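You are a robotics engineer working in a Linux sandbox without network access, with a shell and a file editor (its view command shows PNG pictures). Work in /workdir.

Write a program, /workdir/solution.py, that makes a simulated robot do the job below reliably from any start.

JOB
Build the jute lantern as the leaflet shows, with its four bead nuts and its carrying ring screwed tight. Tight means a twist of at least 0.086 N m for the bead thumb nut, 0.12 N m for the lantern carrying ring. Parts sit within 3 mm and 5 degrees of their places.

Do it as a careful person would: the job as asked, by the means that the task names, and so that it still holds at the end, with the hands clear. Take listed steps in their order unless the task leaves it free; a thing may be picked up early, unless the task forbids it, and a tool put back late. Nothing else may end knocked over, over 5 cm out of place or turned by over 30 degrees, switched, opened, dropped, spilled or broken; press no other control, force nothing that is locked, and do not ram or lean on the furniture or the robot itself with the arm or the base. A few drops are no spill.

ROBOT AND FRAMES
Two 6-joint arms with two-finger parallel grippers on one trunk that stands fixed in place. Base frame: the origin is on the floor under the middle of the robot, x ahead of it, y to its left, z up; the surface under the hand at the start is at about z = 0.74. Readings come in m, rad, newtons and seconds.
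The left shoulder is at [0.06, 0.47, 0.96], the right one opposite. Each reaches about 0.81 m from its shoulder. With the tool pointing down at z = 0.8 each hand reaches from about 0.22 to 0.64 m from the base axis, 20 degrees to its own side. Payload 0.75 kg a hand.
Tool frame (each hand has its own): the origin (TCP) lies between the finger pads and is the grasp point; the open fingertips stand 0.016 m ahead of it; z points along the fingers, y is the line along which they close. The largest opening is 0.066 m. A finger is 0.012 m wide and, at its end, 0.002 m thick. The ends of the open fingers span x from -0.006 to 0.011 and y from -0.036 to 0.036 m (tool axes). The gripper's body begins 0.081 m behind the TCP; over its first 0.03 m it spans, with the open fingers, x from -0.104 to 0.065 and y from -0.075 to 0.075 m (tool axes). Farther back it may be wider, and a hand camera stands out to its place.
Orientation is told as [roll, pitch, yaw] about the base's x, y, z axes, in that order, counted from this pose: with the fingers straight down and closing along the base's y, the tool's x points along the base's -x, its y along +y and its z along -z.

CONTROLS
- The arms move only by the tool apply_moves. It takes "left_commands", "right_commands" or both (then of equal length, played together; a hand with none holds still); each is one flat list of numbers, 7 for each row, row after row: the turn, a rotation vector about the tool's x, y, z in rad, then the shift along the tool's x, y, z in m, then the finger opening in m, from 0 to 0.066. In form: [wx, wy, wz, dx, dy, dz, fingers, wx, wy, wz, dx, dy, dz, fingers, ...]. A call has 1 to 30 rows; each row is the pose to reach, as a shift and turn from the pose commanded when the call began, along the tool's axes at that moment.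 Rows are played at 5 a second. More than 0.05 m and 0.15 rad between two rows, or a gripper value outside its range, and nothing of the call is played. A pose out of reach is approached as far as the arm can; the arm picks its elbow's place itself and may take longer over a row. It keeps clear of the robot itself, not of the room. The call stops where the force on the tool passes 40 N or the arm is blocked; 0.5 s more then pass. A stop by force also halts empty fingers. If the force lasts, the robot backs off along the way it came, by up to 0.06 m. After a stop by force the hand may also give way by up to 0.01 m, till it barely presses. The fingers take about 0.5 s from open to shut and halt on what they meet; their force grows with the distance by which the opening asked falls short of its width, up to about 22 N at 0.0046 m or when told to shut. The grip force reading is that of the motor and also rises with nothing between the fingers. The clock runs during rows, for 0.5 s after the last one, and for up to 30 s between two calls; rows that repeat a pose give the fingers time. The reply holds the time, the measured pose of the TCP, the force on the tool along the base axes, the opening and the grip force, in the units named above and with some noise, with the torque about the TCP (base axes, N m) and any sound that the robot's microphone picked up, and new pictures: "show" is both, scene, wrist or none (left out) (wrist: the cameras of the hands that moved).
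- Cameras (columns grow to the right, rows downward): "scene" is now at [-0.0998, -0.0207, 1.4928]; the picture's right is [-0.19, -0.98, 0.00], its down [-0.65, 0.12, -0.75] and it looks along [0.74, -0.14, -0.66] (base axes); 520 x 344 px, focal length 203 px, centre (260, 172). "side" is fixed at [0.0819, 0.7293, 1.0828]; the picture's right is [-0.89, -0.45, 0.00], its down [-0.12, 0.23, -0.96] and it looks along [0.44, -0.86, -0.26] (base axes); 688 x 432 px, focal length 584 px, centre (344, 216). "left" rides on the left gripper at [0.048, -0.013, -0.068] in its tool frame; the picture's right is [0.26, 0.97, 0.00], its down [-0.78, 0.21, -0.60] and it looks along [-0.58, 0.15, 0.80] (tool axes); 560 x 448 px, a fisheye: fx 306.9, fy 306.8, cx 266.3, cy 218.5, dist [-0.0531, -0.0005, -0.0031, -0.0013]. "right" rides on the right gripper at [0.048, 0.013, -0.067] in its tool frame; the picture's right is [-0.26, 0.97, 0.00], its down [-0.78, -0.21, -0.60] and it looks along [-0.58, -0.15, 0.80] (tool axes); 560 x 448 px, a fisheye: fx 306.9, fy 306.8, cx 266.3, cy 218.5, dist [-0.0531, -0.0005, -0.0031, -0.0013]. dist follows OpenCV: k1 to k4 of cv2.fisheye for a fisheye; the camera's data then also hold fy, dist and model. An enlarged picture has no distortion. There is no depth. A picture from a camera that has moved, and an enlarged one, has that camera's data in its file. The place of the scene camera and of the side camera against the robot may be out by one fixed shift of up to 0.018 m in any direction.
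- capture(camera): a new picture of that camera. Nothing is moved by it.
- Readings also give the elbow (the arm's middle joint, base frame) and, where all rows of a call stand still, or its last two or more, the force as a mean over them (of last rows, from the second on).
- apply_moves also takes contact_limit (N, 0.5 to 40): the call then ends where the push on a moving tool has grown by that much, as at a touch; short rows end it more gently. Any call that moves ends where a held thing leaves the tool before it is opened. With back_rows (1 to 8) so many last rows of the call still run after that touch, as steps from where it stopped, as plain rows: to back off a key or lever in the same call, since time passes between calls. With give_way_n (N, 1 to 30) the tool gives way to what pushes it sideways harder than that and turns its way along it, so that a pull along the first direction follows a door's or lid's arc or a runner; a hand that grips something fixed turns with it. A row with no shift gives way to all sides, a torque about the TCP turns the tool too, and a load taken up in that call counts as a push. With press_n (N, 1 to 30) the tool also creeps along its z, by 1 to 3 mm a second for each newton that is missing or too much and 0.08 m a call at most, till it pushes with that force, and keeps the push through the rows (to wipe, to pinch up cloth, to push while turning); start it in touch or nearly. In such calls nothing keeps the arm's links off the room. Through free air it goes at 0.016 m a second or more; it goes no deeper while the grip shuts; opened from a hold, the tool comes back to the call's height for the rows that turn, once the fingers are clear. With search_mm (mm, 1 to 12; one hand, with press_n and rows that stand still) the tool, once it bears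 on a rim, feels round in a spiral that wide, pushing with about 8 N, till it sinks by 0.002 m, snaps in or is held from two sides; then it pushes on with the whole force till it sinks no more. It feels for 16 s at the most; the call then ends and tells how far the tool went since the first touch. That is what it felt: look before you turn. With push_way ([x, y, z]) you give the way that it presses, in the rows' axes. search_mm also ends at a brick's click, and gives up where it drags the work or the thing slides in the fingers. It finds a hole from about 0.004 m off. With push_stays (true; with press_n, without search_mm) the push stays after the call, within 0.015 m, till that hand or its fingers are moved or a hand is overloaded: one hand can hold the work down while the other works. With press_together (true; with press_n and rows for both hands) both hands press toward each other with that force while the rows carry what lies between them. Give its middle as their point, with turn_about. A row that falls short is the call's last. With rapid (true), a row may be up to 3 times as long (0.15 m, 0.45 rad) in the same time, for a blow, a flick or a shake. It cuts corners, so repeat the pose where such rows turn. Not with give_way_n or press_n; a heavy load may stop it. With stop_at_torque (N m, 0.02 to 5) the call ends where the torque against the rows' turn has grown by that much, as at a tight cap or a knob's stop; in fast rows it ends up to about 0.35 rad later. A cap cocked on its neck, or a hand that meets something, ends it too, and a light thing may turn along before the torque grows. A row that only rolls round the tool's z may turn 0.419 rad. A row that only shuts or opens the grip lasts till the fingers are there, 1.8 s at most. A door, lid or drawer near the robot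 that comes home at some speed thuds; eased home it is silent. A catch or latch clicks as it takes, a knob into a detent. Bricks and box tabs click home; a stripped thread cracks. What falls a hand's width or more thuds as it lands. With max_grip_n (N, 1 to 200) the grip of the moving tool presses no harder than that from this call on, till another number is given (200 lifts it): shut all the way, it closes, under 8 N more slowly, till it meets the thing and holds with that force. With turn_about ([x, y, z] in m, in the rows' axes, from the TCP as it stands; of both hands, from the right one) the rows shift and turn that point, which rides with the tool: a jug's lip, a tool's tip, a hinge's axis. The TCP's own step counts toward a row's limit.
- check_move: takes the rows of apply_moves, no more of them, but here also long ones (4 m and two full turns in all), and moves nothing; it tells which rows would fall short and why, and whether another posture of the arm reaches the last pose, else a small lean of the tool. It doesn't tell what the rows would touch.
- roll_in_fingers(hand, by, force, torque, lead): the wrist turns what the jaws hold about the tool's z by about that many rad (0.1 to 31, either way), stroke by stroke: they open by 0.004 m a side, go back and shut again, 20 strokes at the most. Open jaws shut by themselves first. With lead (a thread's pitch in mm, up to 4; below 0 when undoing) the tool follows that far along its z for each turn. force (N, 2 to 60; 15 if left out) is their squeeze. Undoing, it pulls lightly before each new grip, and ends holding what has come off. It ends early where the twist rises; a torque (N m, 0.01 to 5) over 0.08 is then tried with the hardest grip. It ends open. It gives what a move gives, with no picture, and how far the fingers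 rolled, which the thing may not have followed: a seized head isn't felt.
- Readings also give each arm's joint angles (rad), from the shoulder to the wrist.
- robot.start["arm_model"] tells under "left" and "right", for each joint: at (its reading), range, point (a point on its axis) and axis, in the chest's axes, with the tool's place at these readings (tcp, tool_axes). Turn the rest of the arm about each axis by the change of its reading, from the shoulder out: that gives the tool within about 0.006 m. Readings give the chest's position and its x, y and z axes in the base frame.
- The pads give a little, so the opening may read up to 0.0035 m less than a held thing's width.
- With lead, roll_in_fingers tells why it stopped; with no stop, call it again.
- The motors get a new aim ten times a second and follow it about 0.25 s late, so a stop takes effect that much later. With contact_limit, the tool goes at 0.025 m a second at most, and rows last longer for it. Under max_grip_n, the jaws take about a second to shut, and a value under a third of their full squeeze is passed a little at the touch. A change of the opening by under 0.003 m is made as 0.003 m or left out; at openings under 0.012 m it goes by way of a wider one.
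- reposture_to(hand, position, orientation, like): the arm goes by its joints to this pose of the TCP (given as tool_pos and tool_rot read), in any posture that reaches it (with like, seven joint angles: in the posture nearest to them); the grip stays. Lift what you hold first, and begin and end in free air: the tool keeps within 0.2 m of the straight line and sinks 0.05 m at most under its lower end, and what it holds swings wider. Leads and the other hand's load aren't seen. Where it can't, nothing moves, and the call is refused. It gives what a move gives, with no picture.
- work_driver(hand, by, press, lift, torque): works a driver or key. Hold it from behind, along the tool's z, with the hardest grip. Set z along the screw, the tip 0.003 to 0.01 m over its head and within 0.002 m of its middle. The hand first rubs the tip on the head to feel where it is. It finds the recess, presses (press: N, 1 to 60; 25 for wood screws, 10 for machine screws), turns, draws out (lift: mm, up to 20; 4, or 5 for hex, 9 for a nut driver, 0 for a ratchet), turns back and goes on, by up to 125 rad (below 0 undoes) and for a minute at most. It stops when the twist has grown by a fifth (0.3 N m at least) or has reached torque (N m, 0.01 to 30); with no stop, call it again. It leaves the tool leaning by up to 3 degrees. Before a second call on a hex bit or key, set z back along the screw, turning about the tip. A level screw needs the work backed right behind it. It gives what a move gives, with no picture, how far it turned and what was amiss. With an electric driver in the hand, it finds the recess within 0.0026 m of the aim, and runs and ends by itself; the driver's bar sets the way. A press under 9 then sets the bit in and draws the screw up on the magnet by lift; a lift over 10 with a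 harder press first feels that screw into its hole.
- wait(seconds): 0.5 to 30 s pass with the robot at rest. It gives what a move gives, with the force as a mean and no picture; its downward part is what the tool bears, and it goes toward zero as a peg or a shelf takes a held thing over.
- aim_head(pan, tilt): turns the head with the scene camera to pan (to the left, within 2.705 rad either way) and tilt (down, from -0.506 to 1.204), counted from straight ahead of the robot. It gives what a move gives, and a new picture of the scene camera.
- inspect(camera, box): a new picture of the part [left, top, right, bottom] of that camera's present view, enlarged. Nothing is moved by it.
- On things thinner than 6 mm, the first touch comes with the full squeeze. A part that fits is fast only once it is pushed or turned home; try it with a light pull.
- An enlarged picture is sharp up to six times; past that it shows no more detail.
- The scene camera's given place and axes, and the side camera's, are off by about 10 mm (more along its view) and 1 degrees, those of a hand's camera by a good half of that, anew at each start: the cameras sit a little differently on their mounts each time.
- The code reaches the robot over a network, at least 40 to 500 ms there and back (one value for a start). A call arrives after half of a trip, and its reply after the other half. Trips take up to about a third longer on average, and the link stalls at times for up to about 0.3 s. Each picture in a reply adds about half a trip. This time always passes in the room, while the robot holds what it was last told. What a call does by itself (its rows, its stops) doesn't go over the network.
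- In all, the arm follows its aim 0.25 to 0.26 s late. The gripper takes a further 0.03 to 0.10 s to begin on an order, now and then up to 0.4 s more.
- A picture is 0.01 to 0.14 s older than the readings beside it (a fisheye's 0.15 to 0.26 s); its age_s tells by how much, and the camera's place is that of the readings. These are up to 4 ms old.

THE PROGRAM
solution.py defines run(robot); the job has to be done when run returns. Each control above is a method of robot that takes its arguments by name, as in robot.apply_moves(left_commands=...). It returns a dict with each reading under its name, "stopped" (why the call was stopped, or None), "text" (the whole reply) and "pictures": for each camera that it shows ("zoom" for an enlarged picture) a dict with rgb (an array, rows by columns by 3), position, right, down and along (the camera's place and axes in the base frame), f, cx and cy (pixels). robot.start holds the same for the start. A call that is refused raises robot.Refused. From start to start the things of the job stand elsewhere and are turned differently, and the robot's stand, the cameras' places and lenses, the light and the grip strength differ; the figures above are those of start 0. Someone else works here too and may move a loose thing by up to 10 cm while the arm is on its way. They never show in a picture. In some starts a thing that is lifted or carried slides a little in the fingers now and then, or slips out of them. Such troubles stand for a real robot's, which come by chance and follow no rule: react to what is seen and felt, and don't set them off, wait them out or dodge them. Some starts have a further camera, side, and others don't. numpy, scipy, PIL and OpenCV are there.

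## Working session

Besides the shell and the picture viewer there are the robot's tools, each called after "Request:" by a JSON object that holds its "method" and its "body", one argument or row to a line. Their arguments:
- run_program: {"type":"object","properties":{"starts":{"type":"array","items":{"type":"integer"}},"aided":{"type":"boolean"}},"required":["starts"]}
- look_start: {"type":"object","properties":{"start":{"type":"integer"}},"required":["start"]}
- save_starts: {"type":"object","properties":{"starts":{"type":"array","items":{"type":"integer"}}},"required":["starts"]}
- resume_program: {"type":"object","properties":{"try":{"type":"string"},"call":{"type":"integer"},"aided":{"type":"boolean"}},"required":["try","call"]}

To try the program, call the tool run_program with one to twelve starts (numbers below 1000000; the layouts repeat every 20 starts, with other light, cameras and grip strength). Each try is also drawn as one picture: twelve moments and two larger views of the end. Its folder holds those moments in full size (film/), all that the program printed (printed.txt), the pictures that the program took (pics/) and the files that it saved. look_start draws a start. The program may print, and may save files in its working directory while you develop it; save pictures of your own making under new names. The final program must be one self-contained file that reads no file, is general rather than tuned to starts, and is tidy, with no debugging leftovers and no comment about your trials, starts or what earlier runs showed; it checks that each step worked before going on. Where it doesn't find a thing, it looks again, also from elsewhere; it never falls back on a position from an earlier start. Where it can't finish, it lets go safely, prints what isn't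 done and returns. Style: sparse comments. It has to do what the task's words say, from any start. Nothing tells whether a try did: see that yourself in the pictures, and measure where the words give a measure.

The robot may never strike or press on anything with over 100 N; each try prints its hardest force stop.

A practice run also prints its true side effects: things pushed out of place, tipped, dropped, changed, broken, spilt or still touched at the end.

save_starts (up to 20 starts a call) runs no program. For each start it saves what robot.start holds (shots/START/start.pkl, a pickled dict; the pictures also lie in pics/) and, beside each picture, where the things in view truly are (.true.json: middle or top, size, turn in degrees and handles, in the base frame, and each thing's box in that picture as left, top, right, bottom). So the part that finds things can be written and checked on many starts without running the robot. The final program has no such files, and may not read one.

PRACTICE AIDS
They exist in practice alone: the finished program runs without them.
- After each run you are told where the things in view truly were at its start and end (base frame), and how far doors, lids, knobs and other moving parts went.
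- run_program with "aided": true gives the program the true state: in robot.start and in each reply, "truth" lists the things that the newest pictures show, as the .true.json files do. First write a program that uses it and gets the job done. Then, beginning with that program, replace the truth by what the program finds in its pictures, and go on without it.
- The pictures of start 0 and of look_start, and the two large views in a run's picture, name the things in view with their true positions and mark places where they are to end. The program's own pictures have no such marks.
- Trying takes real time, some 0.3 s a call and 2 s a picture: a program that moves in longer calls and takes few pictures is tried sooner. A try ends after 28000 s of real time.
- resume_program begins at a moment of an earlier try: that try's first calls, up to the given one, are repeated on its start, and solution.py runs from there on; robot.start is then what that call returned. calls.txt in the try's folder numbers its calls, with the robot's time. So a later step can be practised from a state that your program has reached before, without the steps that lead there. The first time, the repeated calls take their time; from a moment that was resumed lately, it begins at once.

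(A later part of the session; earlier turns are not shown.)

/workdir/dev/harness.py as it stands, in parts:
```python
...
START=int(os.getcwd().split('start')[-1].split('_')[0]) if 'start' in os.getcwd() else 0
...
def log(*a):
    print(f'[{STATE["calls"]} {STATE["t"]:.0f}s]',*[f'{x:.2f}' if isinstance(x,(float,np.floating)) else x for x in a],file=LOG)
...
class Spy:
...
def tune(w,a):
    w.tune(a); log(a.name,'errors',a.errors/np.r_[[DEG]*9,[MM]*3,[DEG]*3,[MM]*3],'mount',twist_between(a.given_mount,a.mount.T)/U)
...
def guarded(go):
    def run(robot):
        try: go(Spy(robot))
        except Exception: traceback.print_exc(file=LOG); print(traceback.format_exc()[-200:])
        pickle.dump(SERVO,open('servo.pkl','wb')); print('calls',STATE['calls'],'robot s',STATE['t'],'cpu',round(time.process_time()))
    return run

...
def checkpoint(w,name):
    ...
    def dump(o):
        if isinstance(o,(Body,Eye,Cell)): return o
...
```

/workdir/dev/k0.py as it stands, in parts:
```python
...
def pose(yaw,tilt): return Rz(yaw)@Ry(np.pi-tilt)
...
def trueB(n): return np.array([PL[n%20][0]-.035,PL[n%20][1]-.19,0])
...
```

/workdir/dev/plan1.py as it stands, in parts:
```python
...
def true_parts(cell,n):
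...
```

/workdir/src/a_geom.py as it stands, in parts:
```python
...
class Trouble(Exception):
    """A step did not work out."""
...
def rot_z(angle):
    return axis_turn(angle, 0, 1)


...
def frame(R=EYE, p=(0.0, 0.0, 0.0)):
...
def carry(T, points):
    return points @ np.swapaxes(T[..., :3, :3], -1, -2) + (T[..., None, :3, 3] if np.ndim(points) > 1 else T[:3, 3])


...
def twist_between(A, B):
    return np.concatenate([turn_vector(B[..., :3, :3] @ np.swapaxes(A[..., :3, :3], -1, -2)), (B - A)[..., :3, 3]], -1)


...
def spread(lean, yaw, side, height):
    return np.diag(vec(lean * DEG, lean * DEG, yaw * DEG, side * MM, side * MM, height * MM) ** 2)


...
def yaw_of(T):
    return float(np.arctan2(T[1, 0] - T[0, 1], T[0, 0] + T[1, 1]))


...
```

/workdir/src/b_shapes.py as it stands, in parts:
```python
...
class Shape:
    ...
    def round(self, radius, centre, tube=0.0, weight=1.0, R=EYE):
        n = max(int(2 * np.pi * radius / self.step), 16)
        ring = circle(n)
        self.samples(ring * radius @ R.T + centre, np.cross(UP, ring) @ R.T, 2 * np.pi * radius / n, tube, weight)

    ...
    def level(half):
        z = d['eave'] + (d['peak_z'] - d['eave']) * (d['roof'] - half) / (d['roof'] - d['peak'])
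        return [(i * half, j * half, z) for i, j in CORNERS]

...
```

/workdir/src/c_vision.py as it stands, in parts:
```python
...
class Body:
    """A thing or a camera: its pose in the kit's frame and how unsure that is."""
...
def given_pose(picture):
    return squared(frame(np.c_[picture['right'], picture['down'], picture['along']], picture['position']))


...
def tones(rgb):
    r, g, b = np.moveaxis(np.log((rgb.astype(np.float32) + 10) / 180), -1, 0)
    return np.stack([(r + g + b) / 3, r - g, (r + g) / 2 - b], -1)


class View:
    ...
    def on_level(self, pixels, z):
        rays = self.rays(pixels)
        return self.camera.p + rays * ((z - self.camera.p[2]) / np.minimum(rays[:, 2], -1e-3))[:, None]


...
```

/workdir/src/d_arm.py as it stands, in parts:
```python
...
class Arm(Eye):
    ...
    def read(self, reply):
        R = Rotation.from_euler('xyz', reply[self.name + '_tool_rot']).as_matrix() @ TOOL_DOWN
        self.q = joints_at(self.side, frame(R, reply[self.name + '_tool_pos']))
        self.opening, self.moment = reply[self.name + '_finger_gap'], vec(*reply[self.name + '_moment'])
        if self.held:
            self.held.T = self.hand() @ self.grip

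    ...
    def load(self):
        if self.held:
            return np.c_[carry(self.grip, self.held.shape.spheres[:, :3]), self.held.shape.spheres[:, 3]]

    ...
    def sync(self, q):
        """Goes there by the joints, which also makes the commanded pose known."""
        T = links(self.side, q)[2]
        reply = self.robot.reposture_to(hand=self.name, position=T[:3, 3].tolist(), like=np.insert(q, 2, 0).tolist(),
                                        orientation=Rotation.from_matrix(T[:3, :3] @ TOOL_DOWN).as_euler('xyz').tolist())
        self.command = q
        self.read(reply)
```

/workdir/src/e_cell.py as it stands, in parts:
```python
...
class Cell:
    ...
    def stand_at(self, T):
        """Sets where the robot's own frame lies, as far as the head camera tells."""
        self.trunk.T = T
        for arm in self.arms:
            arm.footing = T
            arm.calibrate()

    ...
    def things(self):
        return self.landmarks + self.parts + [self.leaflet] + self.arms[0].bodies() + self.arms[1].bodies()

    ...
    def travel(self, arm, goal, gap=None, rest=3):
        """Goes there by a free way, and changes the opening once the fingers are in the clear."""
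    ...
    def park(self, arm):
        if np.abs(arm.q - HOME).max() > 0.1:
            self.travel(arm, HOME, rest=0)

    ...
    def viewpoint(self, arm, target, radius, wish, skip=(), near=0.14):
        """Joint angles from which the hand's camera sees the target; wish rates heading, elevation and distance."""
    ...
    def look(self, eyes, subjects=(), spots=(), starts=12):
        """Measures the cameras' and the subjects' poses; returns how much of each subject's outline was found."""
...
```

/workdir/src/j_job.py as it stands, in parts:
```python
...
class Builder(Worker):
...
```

```bash
cd /workdir && cat src/j_job.py dev/harness.py dev/plan1.py dev/plan2.py dev/lib.py dev/data.py solution.py
```

```text
# ---------------------------------------------------------------- the job

LIFT = 0.03
SEATS = dict(socket=12.0, candle=3.5, post=12.0, panel=18.0, plate=118.0, nut=133.5, roof=0.0)


class Builder(Worker):
    def stages(self, arm, part, poses, rise, spare=1.0, more=()):
        return Stage(arm, self.grips[part.name], poses, rise, self.obstacles(arm, [part], False) + list(more), spare)

    def plan(self, part, place):
        """The cheapest way to the place: straight, by way of the mat, or from hand to hand. Returns cost and action."""
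        turns = TURNS[part.name]
        picks = {arm: self.stages(arm, part, part.T @ turns, LIFT) for arm in self.arms}
        puts = {arm: self.stages(arm, part, place.pose() @ turns, place.mouths[0] + 0.014, 0.5) for arm in self.arms}
        best = (np.inf, None)
        for arm in self.arms:
            cost, j, k = cheapest(picks[arm], puts[arm], limit=best[0])
            if j is not None:
                best = (cost, ('straight', arm, j, turns[k[0]], turns[k[1]]))
        least = min(cheapest(stage)[0] for stage in picks.values()), min(cheapest(stage)[0] for stage in puts.values())
        if sum(least) + 1.2 < best[0]:
            relay = self.plan_handover if part.name in ('panel', 'plate') else self.plan_stopover
            best = relay(part, picks, puts, best)
        return best

    def plan_stopover(self, part, picks, puts, best):
        turns = TURNS[part.name]
        x, y = grid(np.arange(-0.16, 0.11, 0.03), np.arange(-0.27, 0.28, 0.03))
        things = [thing for thing in self.landmarks[1:] + self.parts if thing is not part] + [self.leaflet]
        room = clearance(np.c_[x, y, 0 * x + 0.008, 0 * x + part.shape.width][:, None], things, 0.06)
        far = np.max([norm(np.c_[x, y] - arm.frames(HOME)[0][:2, 3], axis=1) for arm in self.arms], 0)
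        order = np.argsort(np.where((room > 0.02) & (x - part.shape.width > DIM['mat_x0'] * MM), far - 2 * room, np.inf))
        for n in order[:8]:
            for yaw in np.arange(8 if len(turns) == 1 else 1) * np.pi / 4:
                T = at(x[n], y[n], -part.shape.corners[:, 2].min(), yaw)
                firsts, seconds = [], []
                for arm in self.arms:
                    stop = self.stages(arm, part, T @ turns, LIFT)
                    firsts.append((*cheapest(picks[arm], stop, limit=best[0] - 1.2), arm))
                    seconds.append(cheapest(stop, puts[arm], limit=best[0] - 1.2)[0])
                cost, j, k, arm = min(firsts, key=lambda first: first[0])
                if cost + min(seconds) + 1.2 < best[0]:
                    best = (cost + min(seconds) + 1.2, ('stopover', arm, j, turns[k[0]], T @ turns[k[1]]))
        return best

    def plan_handover(self, part, picks, puts, best):
        turns, grips = TURNS[part.name], self.grips[part.name]
        for giver in self.arms:
            taker = self.other(giver)
            if cheapest(picks[giver])[0] + cheapest(puts[taker])[0] + 1.2 >= best[0]:
                continue
            for ahead, yaw in itertools.product((0.3, 0.37), vec(0, 25, -25, 50, -50) * DEG):
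                T = at(*carry(self.trunk.T, vec(ahead, 0, 0))[:2], 0.2, yaw)
                take = self.stages(taker, part, T @ turns, 0)
                for _ in range(6):
                    second, j2, k2 = cheapest(take, puts[taker], limit=best[0] - 1.2)
                    if j2 is None:
                        break
                    hands = [body for q in take.q[:2, k2[0], j2] for body in taker.bodies(q, grips.gap(j2))]
                    first, j, k = cheapest(picks[giver], self.stages(giver, part, T @ turns, 0, more=hands), limit=best[0] - 1.2 - second)
                    if j is not None:
                        best = (first + second + 1.2, ('handover', giver, j, turns[k[0]], T @ turns[k[1]],
                                                       j2, inv(turns[k[1]]) @ turns[k2[0]], turns[k2[1]]))
                        break
                    take.cost[k2[0], norm(grips.T[:, :3, 3] - grips.T[j2, :3, 3], axis=1) < 0.008] = np.inf
        return best

    def fetch(self, part, place):
        """Gets the part into a hand that can put it in its place; returns that arm and the turn to give it there."""
        for _ in range(3):
            cost, action = self.plan(part, place)
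            if action is None:
                break
            way, arm, j, turn_by, then, *more = action
            note('PLAN', part.name, way, arm.name, cost, 'w', self.grips[part.name].width[j] / MM)
            self.park(self.other(arm))
            self.pick(arm, part, j, turn_by, LIFT)
            if way == 'straight':
                return arm, then
            if way == 'stopover':
                self.set_down(arm, then)
            else:
                self.travel(arm, arm.solve(then @ inv(arm.grip)))
                self.check_hold(arm, [arm], [self.spot(part)])
                self.pick(self.other(arm), part, more[0], more[1], 0)
                self.park(arm)
                return self.other(arm), more[2]
        raise Trouble(f'no hand can bring the {part.name} to its place')

    def put(self, part, place):
        arm, turn_by = self.fetch(part, place)
        self.insert(arm, place, turn_by)
        self.jostled()
        self.let_go(arm)
        part.cov = spread(1, 1.5, 1, 2)
        self.look([arm, self.other(arm), self.head], [part], [self.spot(part)])
        self.built.append(part)
        note('PLACED', part.name, twist_between(place.pose() @ turn_by, part.T) / U)

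    def on_base(self, x, y, z, yaw=0.0):
        return lambda: self.base.T @ at(x * MM, y * MM, z * MM, yaw)

    def places(self):
        rod = DIM['rod']
        return dict(socket=Place('socket', self.on_base(0, 0, SEATS['socket']), [6]),
                    candle=Place('candle', self.on_base(0, 0, SEATS['socket'] + SEATS['candle']), [14.5]),
                    posts=[Place('post', self.on_base(i * rod, j * rod, SEATS['post'], np.pi + k * np.pi / 2), [129, 108, 6])
                           for k, (i, j) in enumerate(CORNERS)],
                    panels=[Place('panel', self.on_base(i * rod, j * rod, SEATS['panel'], abs(j) * np.pi / 2), [100])
                            for i, j in ((0, 1), (-1, 0), (0, -1), (1, 0))],
                    plate=Place('plate', self.on_base(0, 0, SEATS['plate']), [23]),
                    nuts=[Place('nut', self.on_base(i * rod, j * rod, 139), [9.5], slack=1.5) for i, j in CORNERS],
                    roof=Place('roof', self.on_base(0, 0, SEATS['plate'] + SEATS['roof']), [8]))
exec(open('/workdir/dev/plan2.py').read().split("\nif __name__")[0])
import traceback
cv2.setNumThreads(1)
START=int(os.getcwd().split('start')[-1].split('_')[0]) if 'start' in os.getcwd() else 0
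LOG=open('log.txt','w',buffering=1) if 'runs' in os.getcwd() else sys.stdout
STATE=dict(calls=0,t=0,looks=0)
U=np.r_[[DEG]*3,[MM]*3]
def log(*a):
    print(f'[{STATE["calls"]} {STATE["t"]:.0f}s]',*[f'{x:.2f}' if isinstance(x,(float,np.floating)) else x for x in a],file=LOG)
note=log
SERVO=[]
_send=Arm.send
def send(self,commands,gap,**o):
    q,c=self.q,self.command
    try: _send(self,commands,gap,**o)
    finally: SERVO.append((STATE['calls'],self.name,q,c,commands[-6:],len(commands),self.q,self.lag.copy(),gap,sys._getframe(2).f_code.co_name,sys._getframe(3).f_code.co_name))
Arm.send=send
class Spy:
    def __init__(s,robot): s.r=robot; s.start=robot.start; s.Refused=robot.Refused; s.last=robot.start
    def __getattr__(s,k):
        f=getattr(s.r,k)
        def g(**kw):
            r=f(**kw); STATE['calls']+=1
            if 'time_s' in r: STATE['t']=r['time_s']
            if 'left_tool_pos' in r: s.last=r
            if r.get('stopped'): log('STOPPED',r['stopped'])
            for line in r.get('text','').split('\n'):
                if k not in('capture','inspect','aim_head') and not line.startswith(('left','right','time_s','chest','head','stopped')) and line.strip(): log('TEXT',line[:200])
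            return r
        return g
def pose_text(T): return f'p{T[:3,3]/MM} lean{np.r_[T[:2,2]/DEG]} yaw{yaw_of(T)/DEG:.1f}'
_look=Cell.look
def look(self,eyes,subjects=(),*a,**k):
    before=[e.camera().T for e in eyes]; was=[s.T for s in subjects]; t=time.process_time()
    r=_look(self,eyes,subjects,*a,**k); STATE['looks']+=1; n=STATE['looks']
    log(f'look{n}',f'q={self.quality:.2f}',*[f'{e.name[0]}{twist_between(T,e.camera().T)/U}' for e,T in zip(eyes,before)],'base',twist_between(frame(),self.base.T)[2:5]/U[2:5],f'{time.process_time()-t:.1f}s')
    for s,T,x in zip(subjects,was,r): log('   ',s.name,f'{x[0]:.2f}/{x[1]}',pose_text(s.T),'d',twist_between(T,s.T)/U)
    if self.views:
        os.makedirs('looks',exist_ok=True); W=self.things()
        sheet([overlay(v,W,self.landmarks+self.built+list(subjects),spacing=9) for v in self.views],f'looks/{n:03d}.jpg',min(3,len(self.views)))
    return r
Cell.look=look
def true_start(w):
    for a in w.arms: a.sync(HOME)
    B=trueB(START)
    pic=w.robot.aim_head(pan=float(np.arctan2(B[1],B[0]+.1)),tilt=0.86)['pictures']['scene']
    w.stand_at(at(*-B)); w.parts=true_parts(w,START)
    cam=Body('scene',shifted(given_pose(pic),-B),cov=spread(1,1,15,15))
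    fit([View(pic,cam)],w.things(),[cam],w.landmarks+w.parts,starts=64,rounds=6); cam.cov=cam.cov*9+spread(.1,.1,1,1); w.head.pose=cam
    w.look([w.head],spots=[(vec(0,y,.03),.13) for y in(-.28,0,.28)])
    w.stand_at(w.head.pose.T@inv(given_pose(pic)))
    log('footing',twist_between(at(*-B),w.trunk.T)/U)
def tune(w,a):
    w.tune(a); log(a.name,'errors',a.errors/np.r_[[DEG]*9,[MM]*3,[DEG]*3,[MM]*3],'mount',twist_between(a.given_mount,a.mount.T)/U)
def P(w,kind): return [p for p in w.parts if p.name==kind]
def guarded(go):
    def run(robot):
        try: go(Spy(robot))
        except Exception: traceback.print_exc(file=LOG); print(traceback.format_exc()[-200:])
        pickle.dump(SERVO,open('servo.pkl','wb')); print('calls',STATE['calls'],'robot s',STATE['t'],'cpu',round(time.process_time()))
    return run

def state(w,a): r=w.robot.last; return f"gap {r[a.name+'_finger_gap']*1e3:.1f} F {r[a.name+'_finger_force']} f {np.array(r[a.name+'_ft_force'])} m {np.array(r[a.name+'_moment'])}"
def checkpoint(w,name):
    r=w.robot; views=w.views; w.views=None; objs=[w,w.head,*w.arms]
    for o in objs: o.robot=None
    import types
    def dump(o):
        if isinstance(o,(Body,Eye,Cell)): return o
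    sh={id(s):k for k,s in w.shapes.items()}
    class Pk(pickle.Pickler):
        def persistent_id(self,o):
            if isinstance(o,Shape) and id(o) in sh: return ('shape',sh[id(o)])
            if isinstance(o,type) and o.__name__ in globals() and globals()[o.__name__] is o and o.__module__ not in('numpy',): return ('class',o.__name__)
    g=w.grips; w.grips=None
    Pk(open(f'ck_{name}_{STATE["calls"]}_{STATE["t"]:.1f}.pkl','wb')).dump((w,dict(STATE))); w.grips=g; w.views=views
    for o in objs: o.robot=r
    log('CHECKPOINT',name)
def restore(robot):
    t=robot.start['time_s']
    if t<1: return None,None
    f=[f for f in sorted(glob.glob(f'/workdir/runs/*_start{START}*/ck_*_*_*.pkl')) if abs(float(f[:-4].split('_')[-1])-t)<.35][-1]; log('restore',f,t)
    S={k:m(DIM) for k,m in MAKERS.items()}
    class Un(pickle.Unpickler):
        def persistent_load(self,p): return S[p[1]] if p[0]=='shape' else globals()[p[1]]
    w,st=Un(open(f,'rb')).load(); STATE.update(st); w.grips=make_grips(w.shapes)
    for o in (w,w.head,*w.arms): o.robot=robot
    return w,os.path.basename(f).split('_')[1]
exec(open('/workdir/dev/lib.py').read())
def true_parts(cell,n):
    B=trueB(n); P=[]
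    for t in truth(n):
        c=np.array(t['centre'])-B; y=t['yaw']*DEG; nm=t['name']; R=rot_z(y)@rot_y(t['tilt']*DEG)
        kind=[k for k in('post','panel','plate','roof','socket','candle','nut') if k in nm][0]
        h=dict(post=53,panel=49,plate=4,roof=38.5,socket=9,candle=28.5,nut=0)[kind]*MM
        if kind=='panel': R=EYE
        b=Body(kind,frame(R,c-R[:,2]*h),cell.shapes[kind],spread(.5,2,1.5,1)); b.label=nm.split()[0]; P.append(b)
    return P
def mock(n):
    class R: start=pickle.load(open(f'/workdir/shots/{n}/start.pkl','rb'))
    c=Cell(R); c.stand_at(at(*-trueB(n))); c.parts=true_parts(c,n)
    for a in c.arms: a.q=HOME
    return c
if __name__=='__main__':
  G=make_grips()
  for n in map(int,sys.argv[1:]):
    c=mock(n); P=lambda k:[p for p in c.parts if p.name==k]; print('layout',n,trueB(n)[:2])
    steps=[(P('socket')[0],at(0,0,.013),TURNS['socket'],.02),(P('candle')[0],at(0,0,.016),TURNS['candle'],.025)]
    po=P('post')
    for k,p in ((0,po[2]),(3,po[0]),(1,po[3]),(2,po[1])): steps.append((p,at(CORNERS[k][0]*.046,CORNERS[k][1]*.046,.013,np.pi+k*np.pi/2),spins(1),.135))
    pa=P('panel'); f=lambda l,s:[p for p in pa if p.label==l and p.p[1]*s>0][0]
    for p,T in ((f('rosette',-1),at(.046,0,.018)),(f('rosette',1),at(-.046,0,.018)),(f('lattice',1),at(0,.046,.018,np.pi/2)),(f('lattice',-1),at(0,-.046,.018,np.pi/2))): steps.append((p,T,spins(2),.105))
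    steps.append((P('plate')[0],at(0,0,.119),spins(4),.026))
    for (i,j),p in zip(CORNERS,P('nut')): steps.append((p,at(i*.046,j*.046,.1345),TURNS['nut'],.02))
    steps.append((P('roof')[0],at(0,0,.119),TURNS['roof'],.04))
    for p,Y,S,rise in steps:
        t=time.time(); g=G[p.name]; out=[]
        def d(s,j,k):
            T=s.poses[k]@g.T[j]; z=T[:3,2]; return f'[h{np.arctan2(T[0,1]*-1,T[1,1])/DEG:.0f} t{np.arccos(-z[2])/DEG:.0f} r{s.room[k,j]/MM:.1f}]'
        for a in c.arms:
            W=c.obstacles(a,[p],False)
            s1=Stage(a,g,p.T@TURNS[p.name],.03,W); s2=Stage(a,g,Y@S,rise,W,.5)
            cost,j,k=cheapest(s1,s2)
            if j is not None: out.append(f'{a.name[0].upper()} {cost:.1f} w{g.width[j]/MM:.0f} {d(s1,j,k[0])}{d(s2,j,k[1])}')
            else:
                r=[cheapest(s) for s in(s1,s2)]
                out.append(a.name[0]+' '+' '.join('-' if j is None else f'({cost:.1f} w{g.width[j]/MM:.0f}{d(s,j,k[0])})' for s,(cost,j,k) in zip((s1,s2),r)))
        print(f'{p.name:7}',(p.p[:2]/MM).round(),(Y[:2,3]/MM).round(),' | '.join(out),f'{time.time()-t:.1f}s')
        p.T=Y
exec(open('/workdir/dev/plan1.py').read().split("if __name__")[0].replace('Cell(R)','Builder(R)'))
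def sequence(c):
    P=lambda k:[p for p in c.parts if p.name==k]; L=c.places(); po=P('post'); pa=P('panel'); f=lambda l,s:[p for p in pa if p.label==l and p.p[1]*s>0][0]
    return [(P('socket')[0],L['socket']),(P('candle')[0],L['candle'])]+[(p,L['posts'][k]) for k,p in ((0,po[2]),(3,po[0]),(1,po[3]),(2,po[1]))]+[(f('rosette',-1),L['panels'][3]),(f('rosette',1),L['panels'][1]),(f('lattice',1),L['panels'][0]),(f('lattice',-1),L['panels'][2]),(P('plate')[0],L['plate'])]+list(zip(P('nut'),L['nuts']))+[(P('roof')[0],L['roof'])]
if __name__=='__main__':
  for n in map(int,sys.argv[1:]):
    c=mock(n); out=[]
    for p,L in sequence(c):
        t=time.time(); cost,a=c.plan(p,L); s=f'{p.name[:3]} '+('NONE' if a is None else f'{a[0][2]}{a[1].name[0].upper()}{cost:.1f}'.replace('r','',1))
        p.T=L.pose()
        if p.name=='nut':
            p.T=shifted(p.T,-UP*.0055)
            for arm in c.arms:
                cost,j,h=c.arc(arm,p)
                if j is not None: s+=f" {arm.name[0]}{(h[0]-h[-1])/DEG:.0f}@{np.arccos(-c.grips['turn nut'].T[j,2,2])/DEG:.0f}"
        out.append(s+(f' ({time.time()-t:.0f}s)' if time.time()-t>2 else ''))
    print(n,trueB(n)[:2],' | '.join(out),flush=True)
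import glob,os,pickle,sys,time,json
os.environ['OPENBLAS_NUM_THREADS']='1'
for _f in sorted(glob.glob('/workdir/src/*.py')): exec(compile(open(_f).read(),_f,'exec'))
np.set_printoptions(precision=2,suppress=True,linewidth=200)
def overlay(view,things,wanted=None,scale=1.0,spacing=4):
    e=visible_edges(view,things,wanted or things,spacing)
    im=cv2.resize(view.rgb,None,fx=scale,fy=scale,interpolation=cv2.INTER_CUBIC).copy()
    for u in (e['uv']+.5)*scale-.5: cv2.circle(im,tuple(np.round(u*16).astype(int)),12,(255,0,255),-1,cv2.LINE_AA,4)
    return im
def sheet(ims,out,cols=3,labels=None):
    h=max(m.shape[0] for m in ims);w=max(m.shape[1] for m in ims)
    W=np.zeros((h*((len(ims)+cols-1)//cols),w*cols,3),np.uint8)
    for i,m in enumerate(ims):
        m=np.ascontiguousarray(m).copy()
        if labels: cv2.putText(m,str(labels[i]),(4,16),0,.55,(255,255,0),1,cv2.LINE_AA)
        W[h*(i//cols):h*(i//cols)+m.shape[0],w*(i%cols):w*(i%cols)+m.shape[1]]=m
    cv2.imwrite(out,W[...,::-1])
PL=[(0.54,0.145),(0.59,0.145),(0.59,0.145),(0.54,-0.005),(0.49,0.095),(0.54,0.045),(0.54,0.095),(0.54,-0.005),(0.59,0.095),(0.54,0.045),(0.49,-0.005),(0.49,-0.005),(0.54,0.145),(0.54,0.045),(0.54,0.095),(0.54,0.145),(0.59,0.045),(0.49,0.195),(0.49,0.045),(0.54,0.045)]
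def trueB(n): return np.array([PL[n%20][0]-.035,PL[n%20][1]-.19,.749])
def truth(n):
    seen={}
    for f in glob.glob(f'/workdir/shots/{n%20}/pics/*.true.json'):
        for t in json.load(open(f))['things']: seen[(t['name'],tuple(t['centre']))]=t
    return [seen[k] for k in sorted(seen)]
exec(open('/workdir/dev/harness.py').read())
def load_pic(f):
    d=json.load(open(f[:-4]+'.json')); d['rgb']=cv2.imread(f)[...,::-1].copy(); return d
def load_ck(f):
    S={k:m(DIM) for k,m in MAKERS.items()}
    class Un(pickle.Unpickler):
        def persistent_load(self,p): return S[p[1]] if p[0]=='shape' else globals()[p[1]]
    w,st=Un(open(f,'rb')).load(); w.grips=make_grips(w.shapes); return w
def head_set(run):
    n=int(run.split('start')[1]); c=mock(n); fs=sorted(glob.glob(f'/workdir/runs/{run}/pics/*zoom.png'))[:3]
    pic=load_pic([f for f in sorted(glob.glob(f'/workdir/runs/{run}/pics/*scene.png'))][1])
    cam=Body('scene',shifted(given_pose(pic),-trueB(n)),cov=spread(1,1,15,15))
    fit([View(pic,cam)],c.things(),[cam],c.landmarks+c.parts,starts=64,rounds=6)
    return c,pic,cam,fs
exec(open('/workdir/dev/harness.py').read())
def screw(w,part,place):
    cost,j,hs,arm=min([(*w.arc(a,part),a) for a in w.arms],key=lambda x:x[0]); g=w.grips['turn nut']
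    log('ARC',arm.name,np.arccos(-g.T[j,2,2])/DEG,hs[0]/DEG,hs[-1]/DEG)
    w.park(w.other(arm))
    centre=lambda:np.r_[place.pose()[:2,3],part.p[2]]
    part.T=frame(rot_z(hs[0]),centre()); w.reach(arm,part,g,j)
    eyes=w.watch(arm,centre(),.02,[part,w.base])
    turned=0; forces=[6,10,15,200,200]; level=0; after=0
    for n in range(70):
        G=8 if not after else forces[level]
        arm.set_gap(0,max_grip_n=G); z=part.p[2]; log('shut',G,state(w,arm))
        drop=.8*MM*(hs[0]-hs)/2/np.pi+.5*MM
        path=arm.solve(frame(rot_z(hs),centre()-np.outer(drop,UP))@g.T[j])
        near=z-w.base.p[2]<.1355
        for some in ([path[1:3],path[3:6],path[6:len(path)//2],path[len(path)//2:]] if near and len(path)>14 else [path[1:3],path[3:]] if near else [path[1:]]):
            try: arm.play(some,free=False)
            except Stopped as e: log('ST',e); break
            log('   turn',state(w,arm),'lag',(arm.command-arm.q)*1e3,'off',(carry(arm.hand()@inv(g.T[j]),vec(0,0,0))-centre())/MM)
        turned+=hs[0]-hs[-1]
        arm.play([arm.q],free=False); arm.set_gap(g.gap(j))
        back=arm.solve(frame(rot_z(hs[::-1]),centre()-UP*drop[-1]*(not near))@g.T[j]); arm.play(back[1:],rest=2)
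        part.cov=spread(.3,1,.4,1); w.jostled(.1); w.look(eyes,[part],[(centre(),.03)])
        log('STROKE',n,'turned',turned/2/np.pi,'z',(part.p[2]-w.base.p[2])/MM,'G',G)
        T=frame(rot_z(hs[0]),centre())@g.T[j]; w.adjust(arm,T,centre(),.7*MM,3)
        if after: level+=1
        if level==len(forces): break
        if turned>7.5*2*np.pi: after=1
    arm.set_gap(g.gap(j),max_grip_n=200); arm.slide(shifted(arm.hand(),-arm.hand()[:3,2]*g.back[j]),.008)
def go(robot):
    w,name=restore(robot)
    if not w:
        w=Builder(robot); true_start(w)
        for a in w.arms: tune(w,a); w.park(a)
        w.order=[p for p,_ in sequence(w)]; name='0'; checkpoint(w,name)
    L=w.places(); L=[L['socket'],L['candle']]+[L['posts'][k] for k in(0,3,1,2)]+[L['panels'][k] for k in(3,1,0,2)]+[L['plate']]+L['nuts']+[L['roof']]
    po=dict(zip((0,3,1,2),w.order[2:6]))
    for n,ks in zip(range(6,10),((0,3),(1,2),(0,1),(2,3))): L[n].guides=[po[k] for k in ks]
    for n in range(int(name),len(L)):
        w.put(w.order[n],L[n])
        if L[n].name=='nut': screw(w,w.order[n],L[n])
        checkpoint(w,str(n+1))
run=guarded(go)
```

```bash
cd /workdir && ls runs && ls runs/011_start20 runs/011_start20/pics | head -40 && cat tools/mont.py tools/lg tools/ck && ls shots/0 shots/0/pics
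```

```text
002_start0
003_start0
004_start0
004_start1
004_start2
005_start0
005_start10
005_start17
005_start4
006_start20
006_start21
006_start30
006_start38
007_start20
007_start21
008_start30
008_start31
009_start30
009_start31
009_start50
010_start30
010_start31
011_start20
011_start25
011_start30
011_start36
011_start50
012_start30
013_start25
014_start20
runs/011_start20:
calls.txt
ck_0_49_79.4.pkl
ck_1_110_192.6.pkl
ck_2_159_276.5.pkl
ck_3_224_367.5.pkl
ck_4_291_453.0.pkl
ck_5_357_540.6.pkl
ck_6_418_634.1.pkl
film
film.png
log.txt
looks
pics
printed.txt
servo.pkl
solution.py

runs/011_start20/pics:
000_left.json
000_left.png
000_right.json
000_right.png
000_scene.json
000_scene.png
000_side.json
000_side.png
003_scene.json
003_scene.png
004_zoom.json
004_zoom.png
005_zoom.json
005_zoom.png
006_zoom.json
006_zoom.png
009_right.json
009_right.png
010_zoom.json
010_zoom.png
011_right.json
import sys
from PIL import Image, ImageDraw
def mont(files,out,cols=2,scale=1.0):
    ims=[Image.open(f).convert('RGB') for f in files]
    ims=[m.resize((int(m.width*scale),int(m.height*scale)),Image.LANCZOS) for m in ims]
    w=max(m.width for m in ims);h=max(m.height for m in ims)
    W=Image.new('RGB',(w*cols,h*((len(ims)+cols-1)//cols)))
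    for i,m in enumerate(ims):
        ImageDraw.Draw(m).text((3,3),'/'.join(files[i].split('/')[-3:]).replace('/pics',''),fill=(255,255,0))
        W.paste(m,(w*(i%cols),h*(i//cols)))
    W.save(out)
if __name__=='__main__':
    mont(sys.argv[4:],sys.argv[1],int(sys.argv[2]),float(sys.argv[3]))
#!/bin/bash
# lg RUN [from-pattern] [n] : condensed log; V=pattern to drop
sed -n "/${2:-CHECKPOINT}/,\$p" /workdir/runs/$1/log.txt | grep -v -E "^\s+(File|\^|~|raise|w\.|self\.|arm\.|return|try|if |go\(|for |finally)|Traceback|${V:-zzzz}" | sed -E 's/\[ +/[/g; s/ +/ /g; s/([0-9])\.([0-9])[0-9]+/\1.\2/g; s/-0\.0?([] ])/0\1/g; s/([[ ])0\.0?([] ])/\10\2/g; s/([0-9])\.([] ])/\1\2/g; s/ \]/]/g' | cut -c1-${W:-170} | head -${3:-80}
#!/bin/bash
# ck RUN : call numbers to resume at for each checkpoint
for f in $(ls /workdir/runs/$1/ck_*.pkl | sort -t_ -k4 -n); do t=${f##*_}; t=${t%.pkl}; echo -n "$(basename $f | cut -d_ -f2):$(grep " $t s" /workdir/runs/$1/calls.txt | grep -v -E 'capture|inspect' | tail -1 | cut -d' ' -f1) "; done; echo
shots/0:
pics
start.pkl

shots/0/pics:
000_left.json
000_left.png
000_left.true.json
000_right.json
000_right.png
000_right.true.json
000_scene.json
000_scene.png
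000_scene.true.json
000_side.json
000_side.png
000_side.true.json
```

View /workdir/start0/pics/000_scene.png

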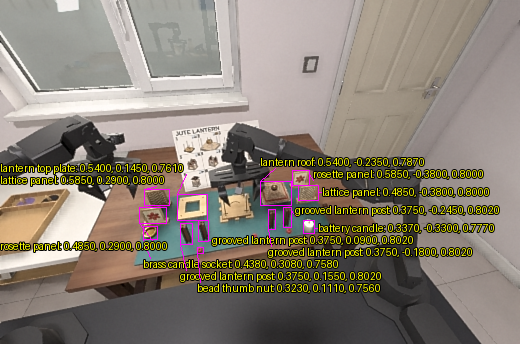

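```bash
cd /workdir && python3 tools/mont.py /tmp/m.png 3 1.0 runs/011_start20/pics/00[654]_zoom.png runs/011_start36/pics/00[654]_zoom.png runs/010_start31/pics/00[654]_zoom.png && cat runs/011_start20/pics/004_zoom.json
```

```text
{"position": [-0.108, -0.0074, 1.4781], "right": [-0.074, -0.9973, 0.0], "down": [-0.7554, 0.056, -0.6528], "along": [0.651, -0.0483, -0.7575], "f": 1313.4, "cx": -117.0, "cy": 196.7, "age_s": 0.033}
```

View /tmp/m.png

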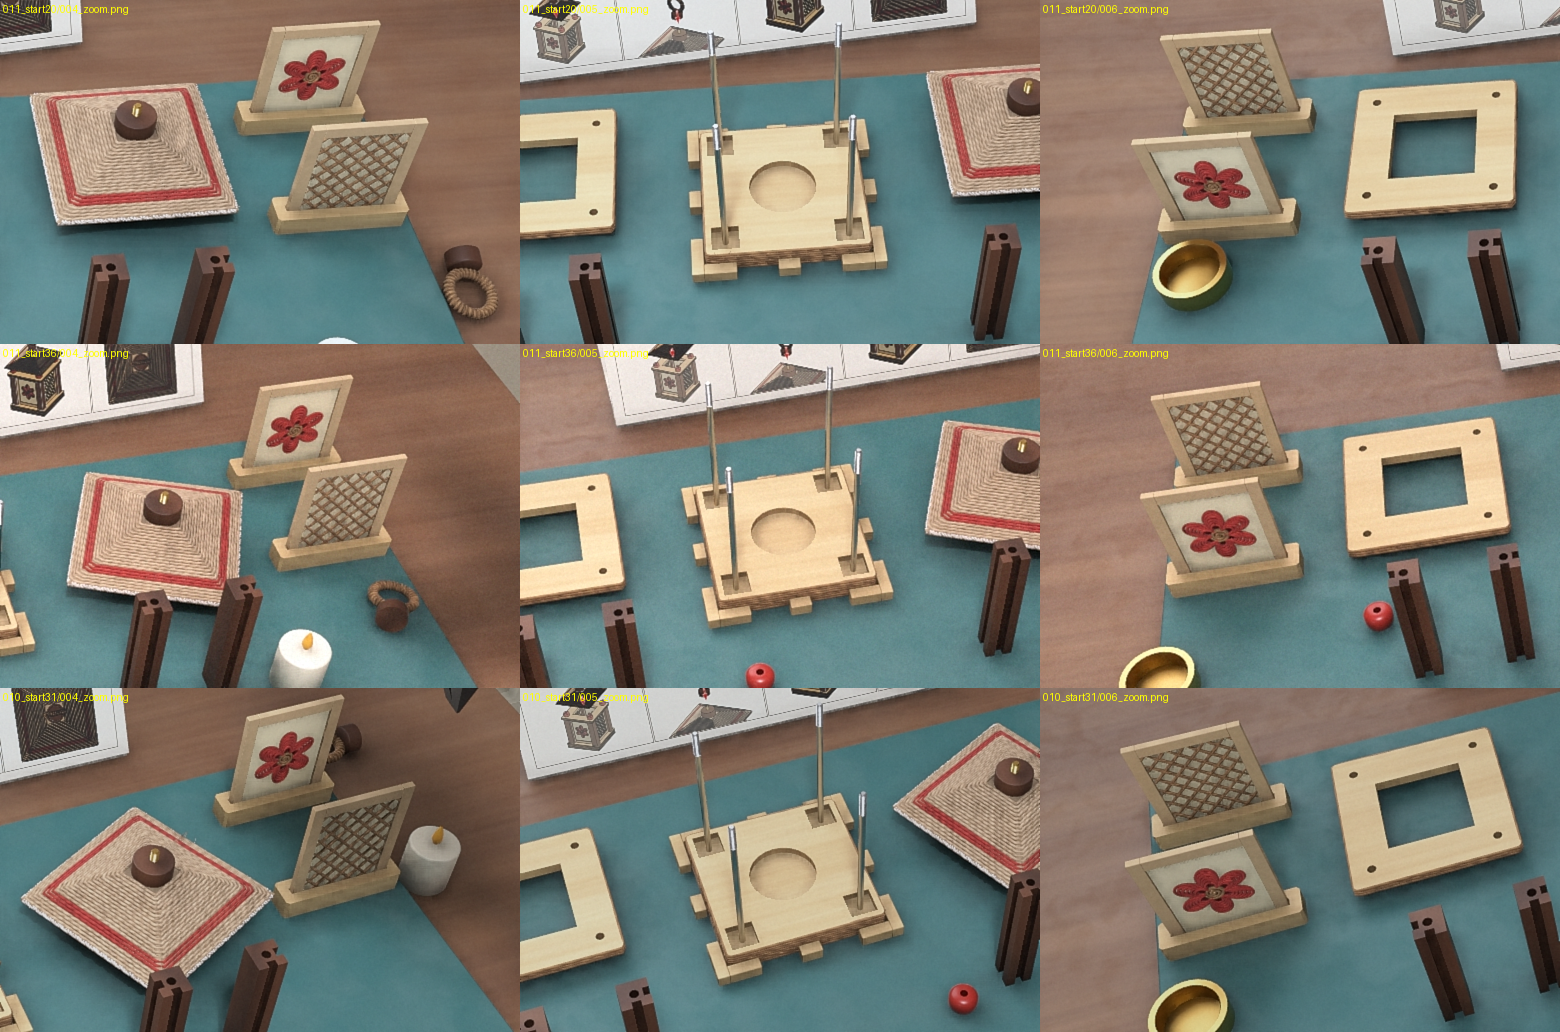

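```bash
cd /workdir && cat > src/i_find.py <<'EOF'

# ---------------------------------------------------------------- finding things

class Finder(Worker):
    def find_kit(self):
        """Finds the teal mat in the head camera and measures the base on it."""
        for pan in (0, 0.5, -0.5, 1.0, -1.0):
            picture = self.robot.aim_head(pan=pan, tilt=0.86)['pictures']['scene']
            kit = mat_pose(picture)
            if kit is None:
                continue
            middle = kit[:3, 3] - picture['position']
            picture = self.robot.aim_head(pan=float(np.arctan2(middle[1], middle[0])), tilt=0.86)['pictures']['scene']
            if self.settle_on(picture, mat_pose(picture)):
                return
        raise Trouble('the mat with the kit is nowhere in sight')

    def settle_on(self, picture, kit):
        if kit is None:
            return False
        self.stand_at(inv(kit))
        camera = Body('scene', inv(kit) @ given_pose(picture), cov=spread(0.8, 0.8, 12, 12))
        fit([View(picture, camera)], self.things(), [camera], self.landmarks, starts=96, rounds=6)
        camera.cov = 9 * camera.cov + spread(0.1, 0.1, 1, 1)
        self.head.saw(camera)
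        self.look([self.head], spots=[(vec(0, y, 0.03), 0.13) for y in (-0.28, 0, 0.28)])
        self.stand_at(self.head.pose.T @ inv(given_pose(picture)))
        return self.quality > 0.4


def mat_pose(picture):
    """The kit's frame in the robot's, roughly, from the teal that the picture shows at the height of the table."""
    view = View(picture, Body('scene', given_pose(picture)))
    tone = tones(view.level(1))
    teal = (tone[..., 1] < -0.25) & (tone[..., 2] < -0.05)
    points = view.on_level(np.argwhere(teal)[:, ::-1], 0.75)
    cells = ((points[:, :2] + 1) / 0.01).astype(int)
    near = np.all((cells >= 0) & (cells < 200), axis=1)
    plan = np.zeros((200, 200), np.uint8)
    plan[tuple(cells[near].T)] = 1
    _, labels = cv2.connectedComponents(cv2.dilate(cv2.morphologyEx(plan, cv2.MORPH_OPEN, np.ones((2, 2))), np.ones((7, 7))))
    labels = labels[tuple(cells[near].T)]
    if np.count_nonzero(labels) < 500:
        return None
    points = points[near][labels == np.bincount(labels[labels > 0]).argmax()]
    yaws = np.arange(-45, 45, 0.5) * DEG
    ends = np.percentile(points @ rot_z(yaws), [0.2, 99.8], axis=1)
    k = np.prod((ends[1] - ends[0])[:, :2], axis=1).argmin()
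    return frame(rot_z(yaws[k])) @ at(*(ends[:, k].mean(0) - vec(DIM['mat_x0'] + DIM['mat_x1'], 0, 0) * MM / 2))
EOF
cat > dev/t_kit.py <<'EOF'
exec(open('/workdir/dev/data.py').read())
for n in range(20):
    st=pickle.load(open(f'/workdir/shots/{n}/start.pkl','rb'))
    class R: start=st
    c=Finder(R); pic=st['pictures']['scene']; kit=mat_pose(pic); c.stand_at(inv(kit))
    cam=Body('scene',inv(kit)@given_pose(pic),cov=spread(.8,.8,12,12)); T0=cam.T
    r=fit([View(pic,cam)],c.things(),[cam],c.landmarks,starts=96,rounds=6)
    B=carry(given_pose(pic)@inv(cam.T),vec(0,0,0))
    print(n,(kit[:3,3]-trueB(n))/MM,round(yaw_of(kit)/DEG,1),'fit',(B-trueB(n))/MM,[(round(a,2),b) for a,b in r.values()])
EOF
python3 dev/t_kit.py
```

```text
0 [-4.   26.62  1.  ] 0.5 fit [ 1.52 23.21  4.  ] [(0.41, 144), (0.58, 37)]
1 [-26.64  -1.76   1.  ] 1.0 fit [-9.82 -4.5   4.11] [(0.38, 111), (0.45, 26)]
2 [ 16.36 -17.26   1.  ] 1.0 fit [ 22.74 -17.58  -0.58] [(0.45, 124), (0.63, 28)]
3 [ -7.89 -17.17   1.  ] -1.0 fit [ -3.01 -19.4   -0.32] [(0.45, 130), (0.64, 59)]
4 [-14.97  12.69   1.  ] 0.0 fit [-4.25 11.96 -7.18] [(0.43, 144), (0.59, 54)]
5 [-15.31  -9.07   1.  ] -1.0 fit [ -7.84 -13.93  -2.34] [(0.43, 142), (0.61, 55)]
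6 [-11.93 -28.51   1.  ] 0.0 fit [ -1.3  -30.29  -5.86] [(0.49, 173), (0.63, 70)]
7 [-9.62 16.68  1.  ] -1.0 fit [-10.89  14.02   8.9 ] [(0.47, 138), (0.65, 61)]
8 [-4.44  8.57  1.  ] 0.0 fit [ 4.45  6.93 -3.8 ] [(0.47, 137), (0.6, 53)]
9 [-32.92  25.19   1.  ] -0.5 fit [-17.78  18.92 -12.16] [(0.44, 165), (0.63, 64)]
10 [-29.13  22.9    1.  ] 0.5 fit [-13.51  16.5   -9.54] [(0.45, 160), (0.58, 64)]
11 [-14.76  17.01   1.  ] 0.5 fit [  5.76   8.62 -21.13] [(0.48, 162), (0.63, 63)]
12 [-5.8   8.28  1.  ] -0.5 fit [ 7.43  7.22 -8.62] [(0.43, 144), (0.6, 51)]
13 [-30.05 -15.41   1.  ] 0.5 fit [-19.68 -16.35  -6.  ] [(0.46, 165), (0.59, 71)]
14 [-2.22 27.15  1.  ] 1.0 fit [ 0.81 23.57  5.51] [(0.42, 159), (0.56, 40)]
15 [-28.48 -16.21   1.  ] 1.5 fit [-12.75 -16.25 -14.67] [(0.44, 172), (0.66, 54)]
16 [-28.11  15.59   1.  ] -1.5 fit [ -6.69   9.7  -18.87] [(0.4, 122), (0.53, 39)]
17 [-16.18  19.18   1.  ] 0.5 fit [ 4.57 19.24 -4.97] [(0.45, 131), (0.62, 26)]
18 [22.77  9.92  1.  ] 0.0 fit [20.33  6.74 11.47] [(0.44, 147), (0.63, 48)]
19 [-4.56  4.65  1.  ] -0.5 fit [ 2.66  0.27 -0.46] [(0.44, 141), (0.65, 43)]
```

```bash
cd /workdir && sed -i 's/class Builder(Worker)/class Builder(Finder)/' src/j_job.py && cp solution.py dev/exp_screw.py && cat > solution.py <<'EOF'
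exec(open('/workdir/dev/harness.py').read())
def go(robot):
    w=Builder(robot); D=[]
    def keep(tag,views): D.extend((tag,v.rgb,v.lens,v.camera.T,[a.q for a in w.arms],[a.opening for a in w.arms]) for v in views)
    for a in w.arms: a.sync(HOME)
    w.find_kit(); log('footing',twist_between(at(*-trueB(START)),w.trunk.T)/U)
    w.look([w.head],spots=[(vec(x,y,.02),.135) for x in(-.15,.08) for y in(-.33,0,.33)]); keep('head',w.views)
    w.look([w.head],spots=[(vec(-.03,y,.02),.22) for y in(-.24,.24)]); keep('half',w.views)
    w.parts=true_parts(w,START)
    for a in w.arms:
        tune(w,a)
        for x,y in((-.17,.12),(-.12,.33),(.03,.4),(.15,.33)):
            t=vec(x,-y*a.side,0.01)
            q=w.viewpoint(a,t,.04,lambda h,r,far:2*(r-1.2)**2+3*abs(far-.22),near=.17)
            if q is None: log('no view',x,y); continue
            w.travel(a,q); w.look([a],spots=[(t,.07)]); keep(a.name,w.views)
        w.park(a)
    checkpoint(w,'0')
    for d in D: d[2].__class__=Lens
    pickle.dump([(t,rgb,vars(l),T,q,o) for t,rgb,l,T,q,o in D],open('views.pkl','wb'))
run=guarded(go)
EOF
```

```text
(no output)
```

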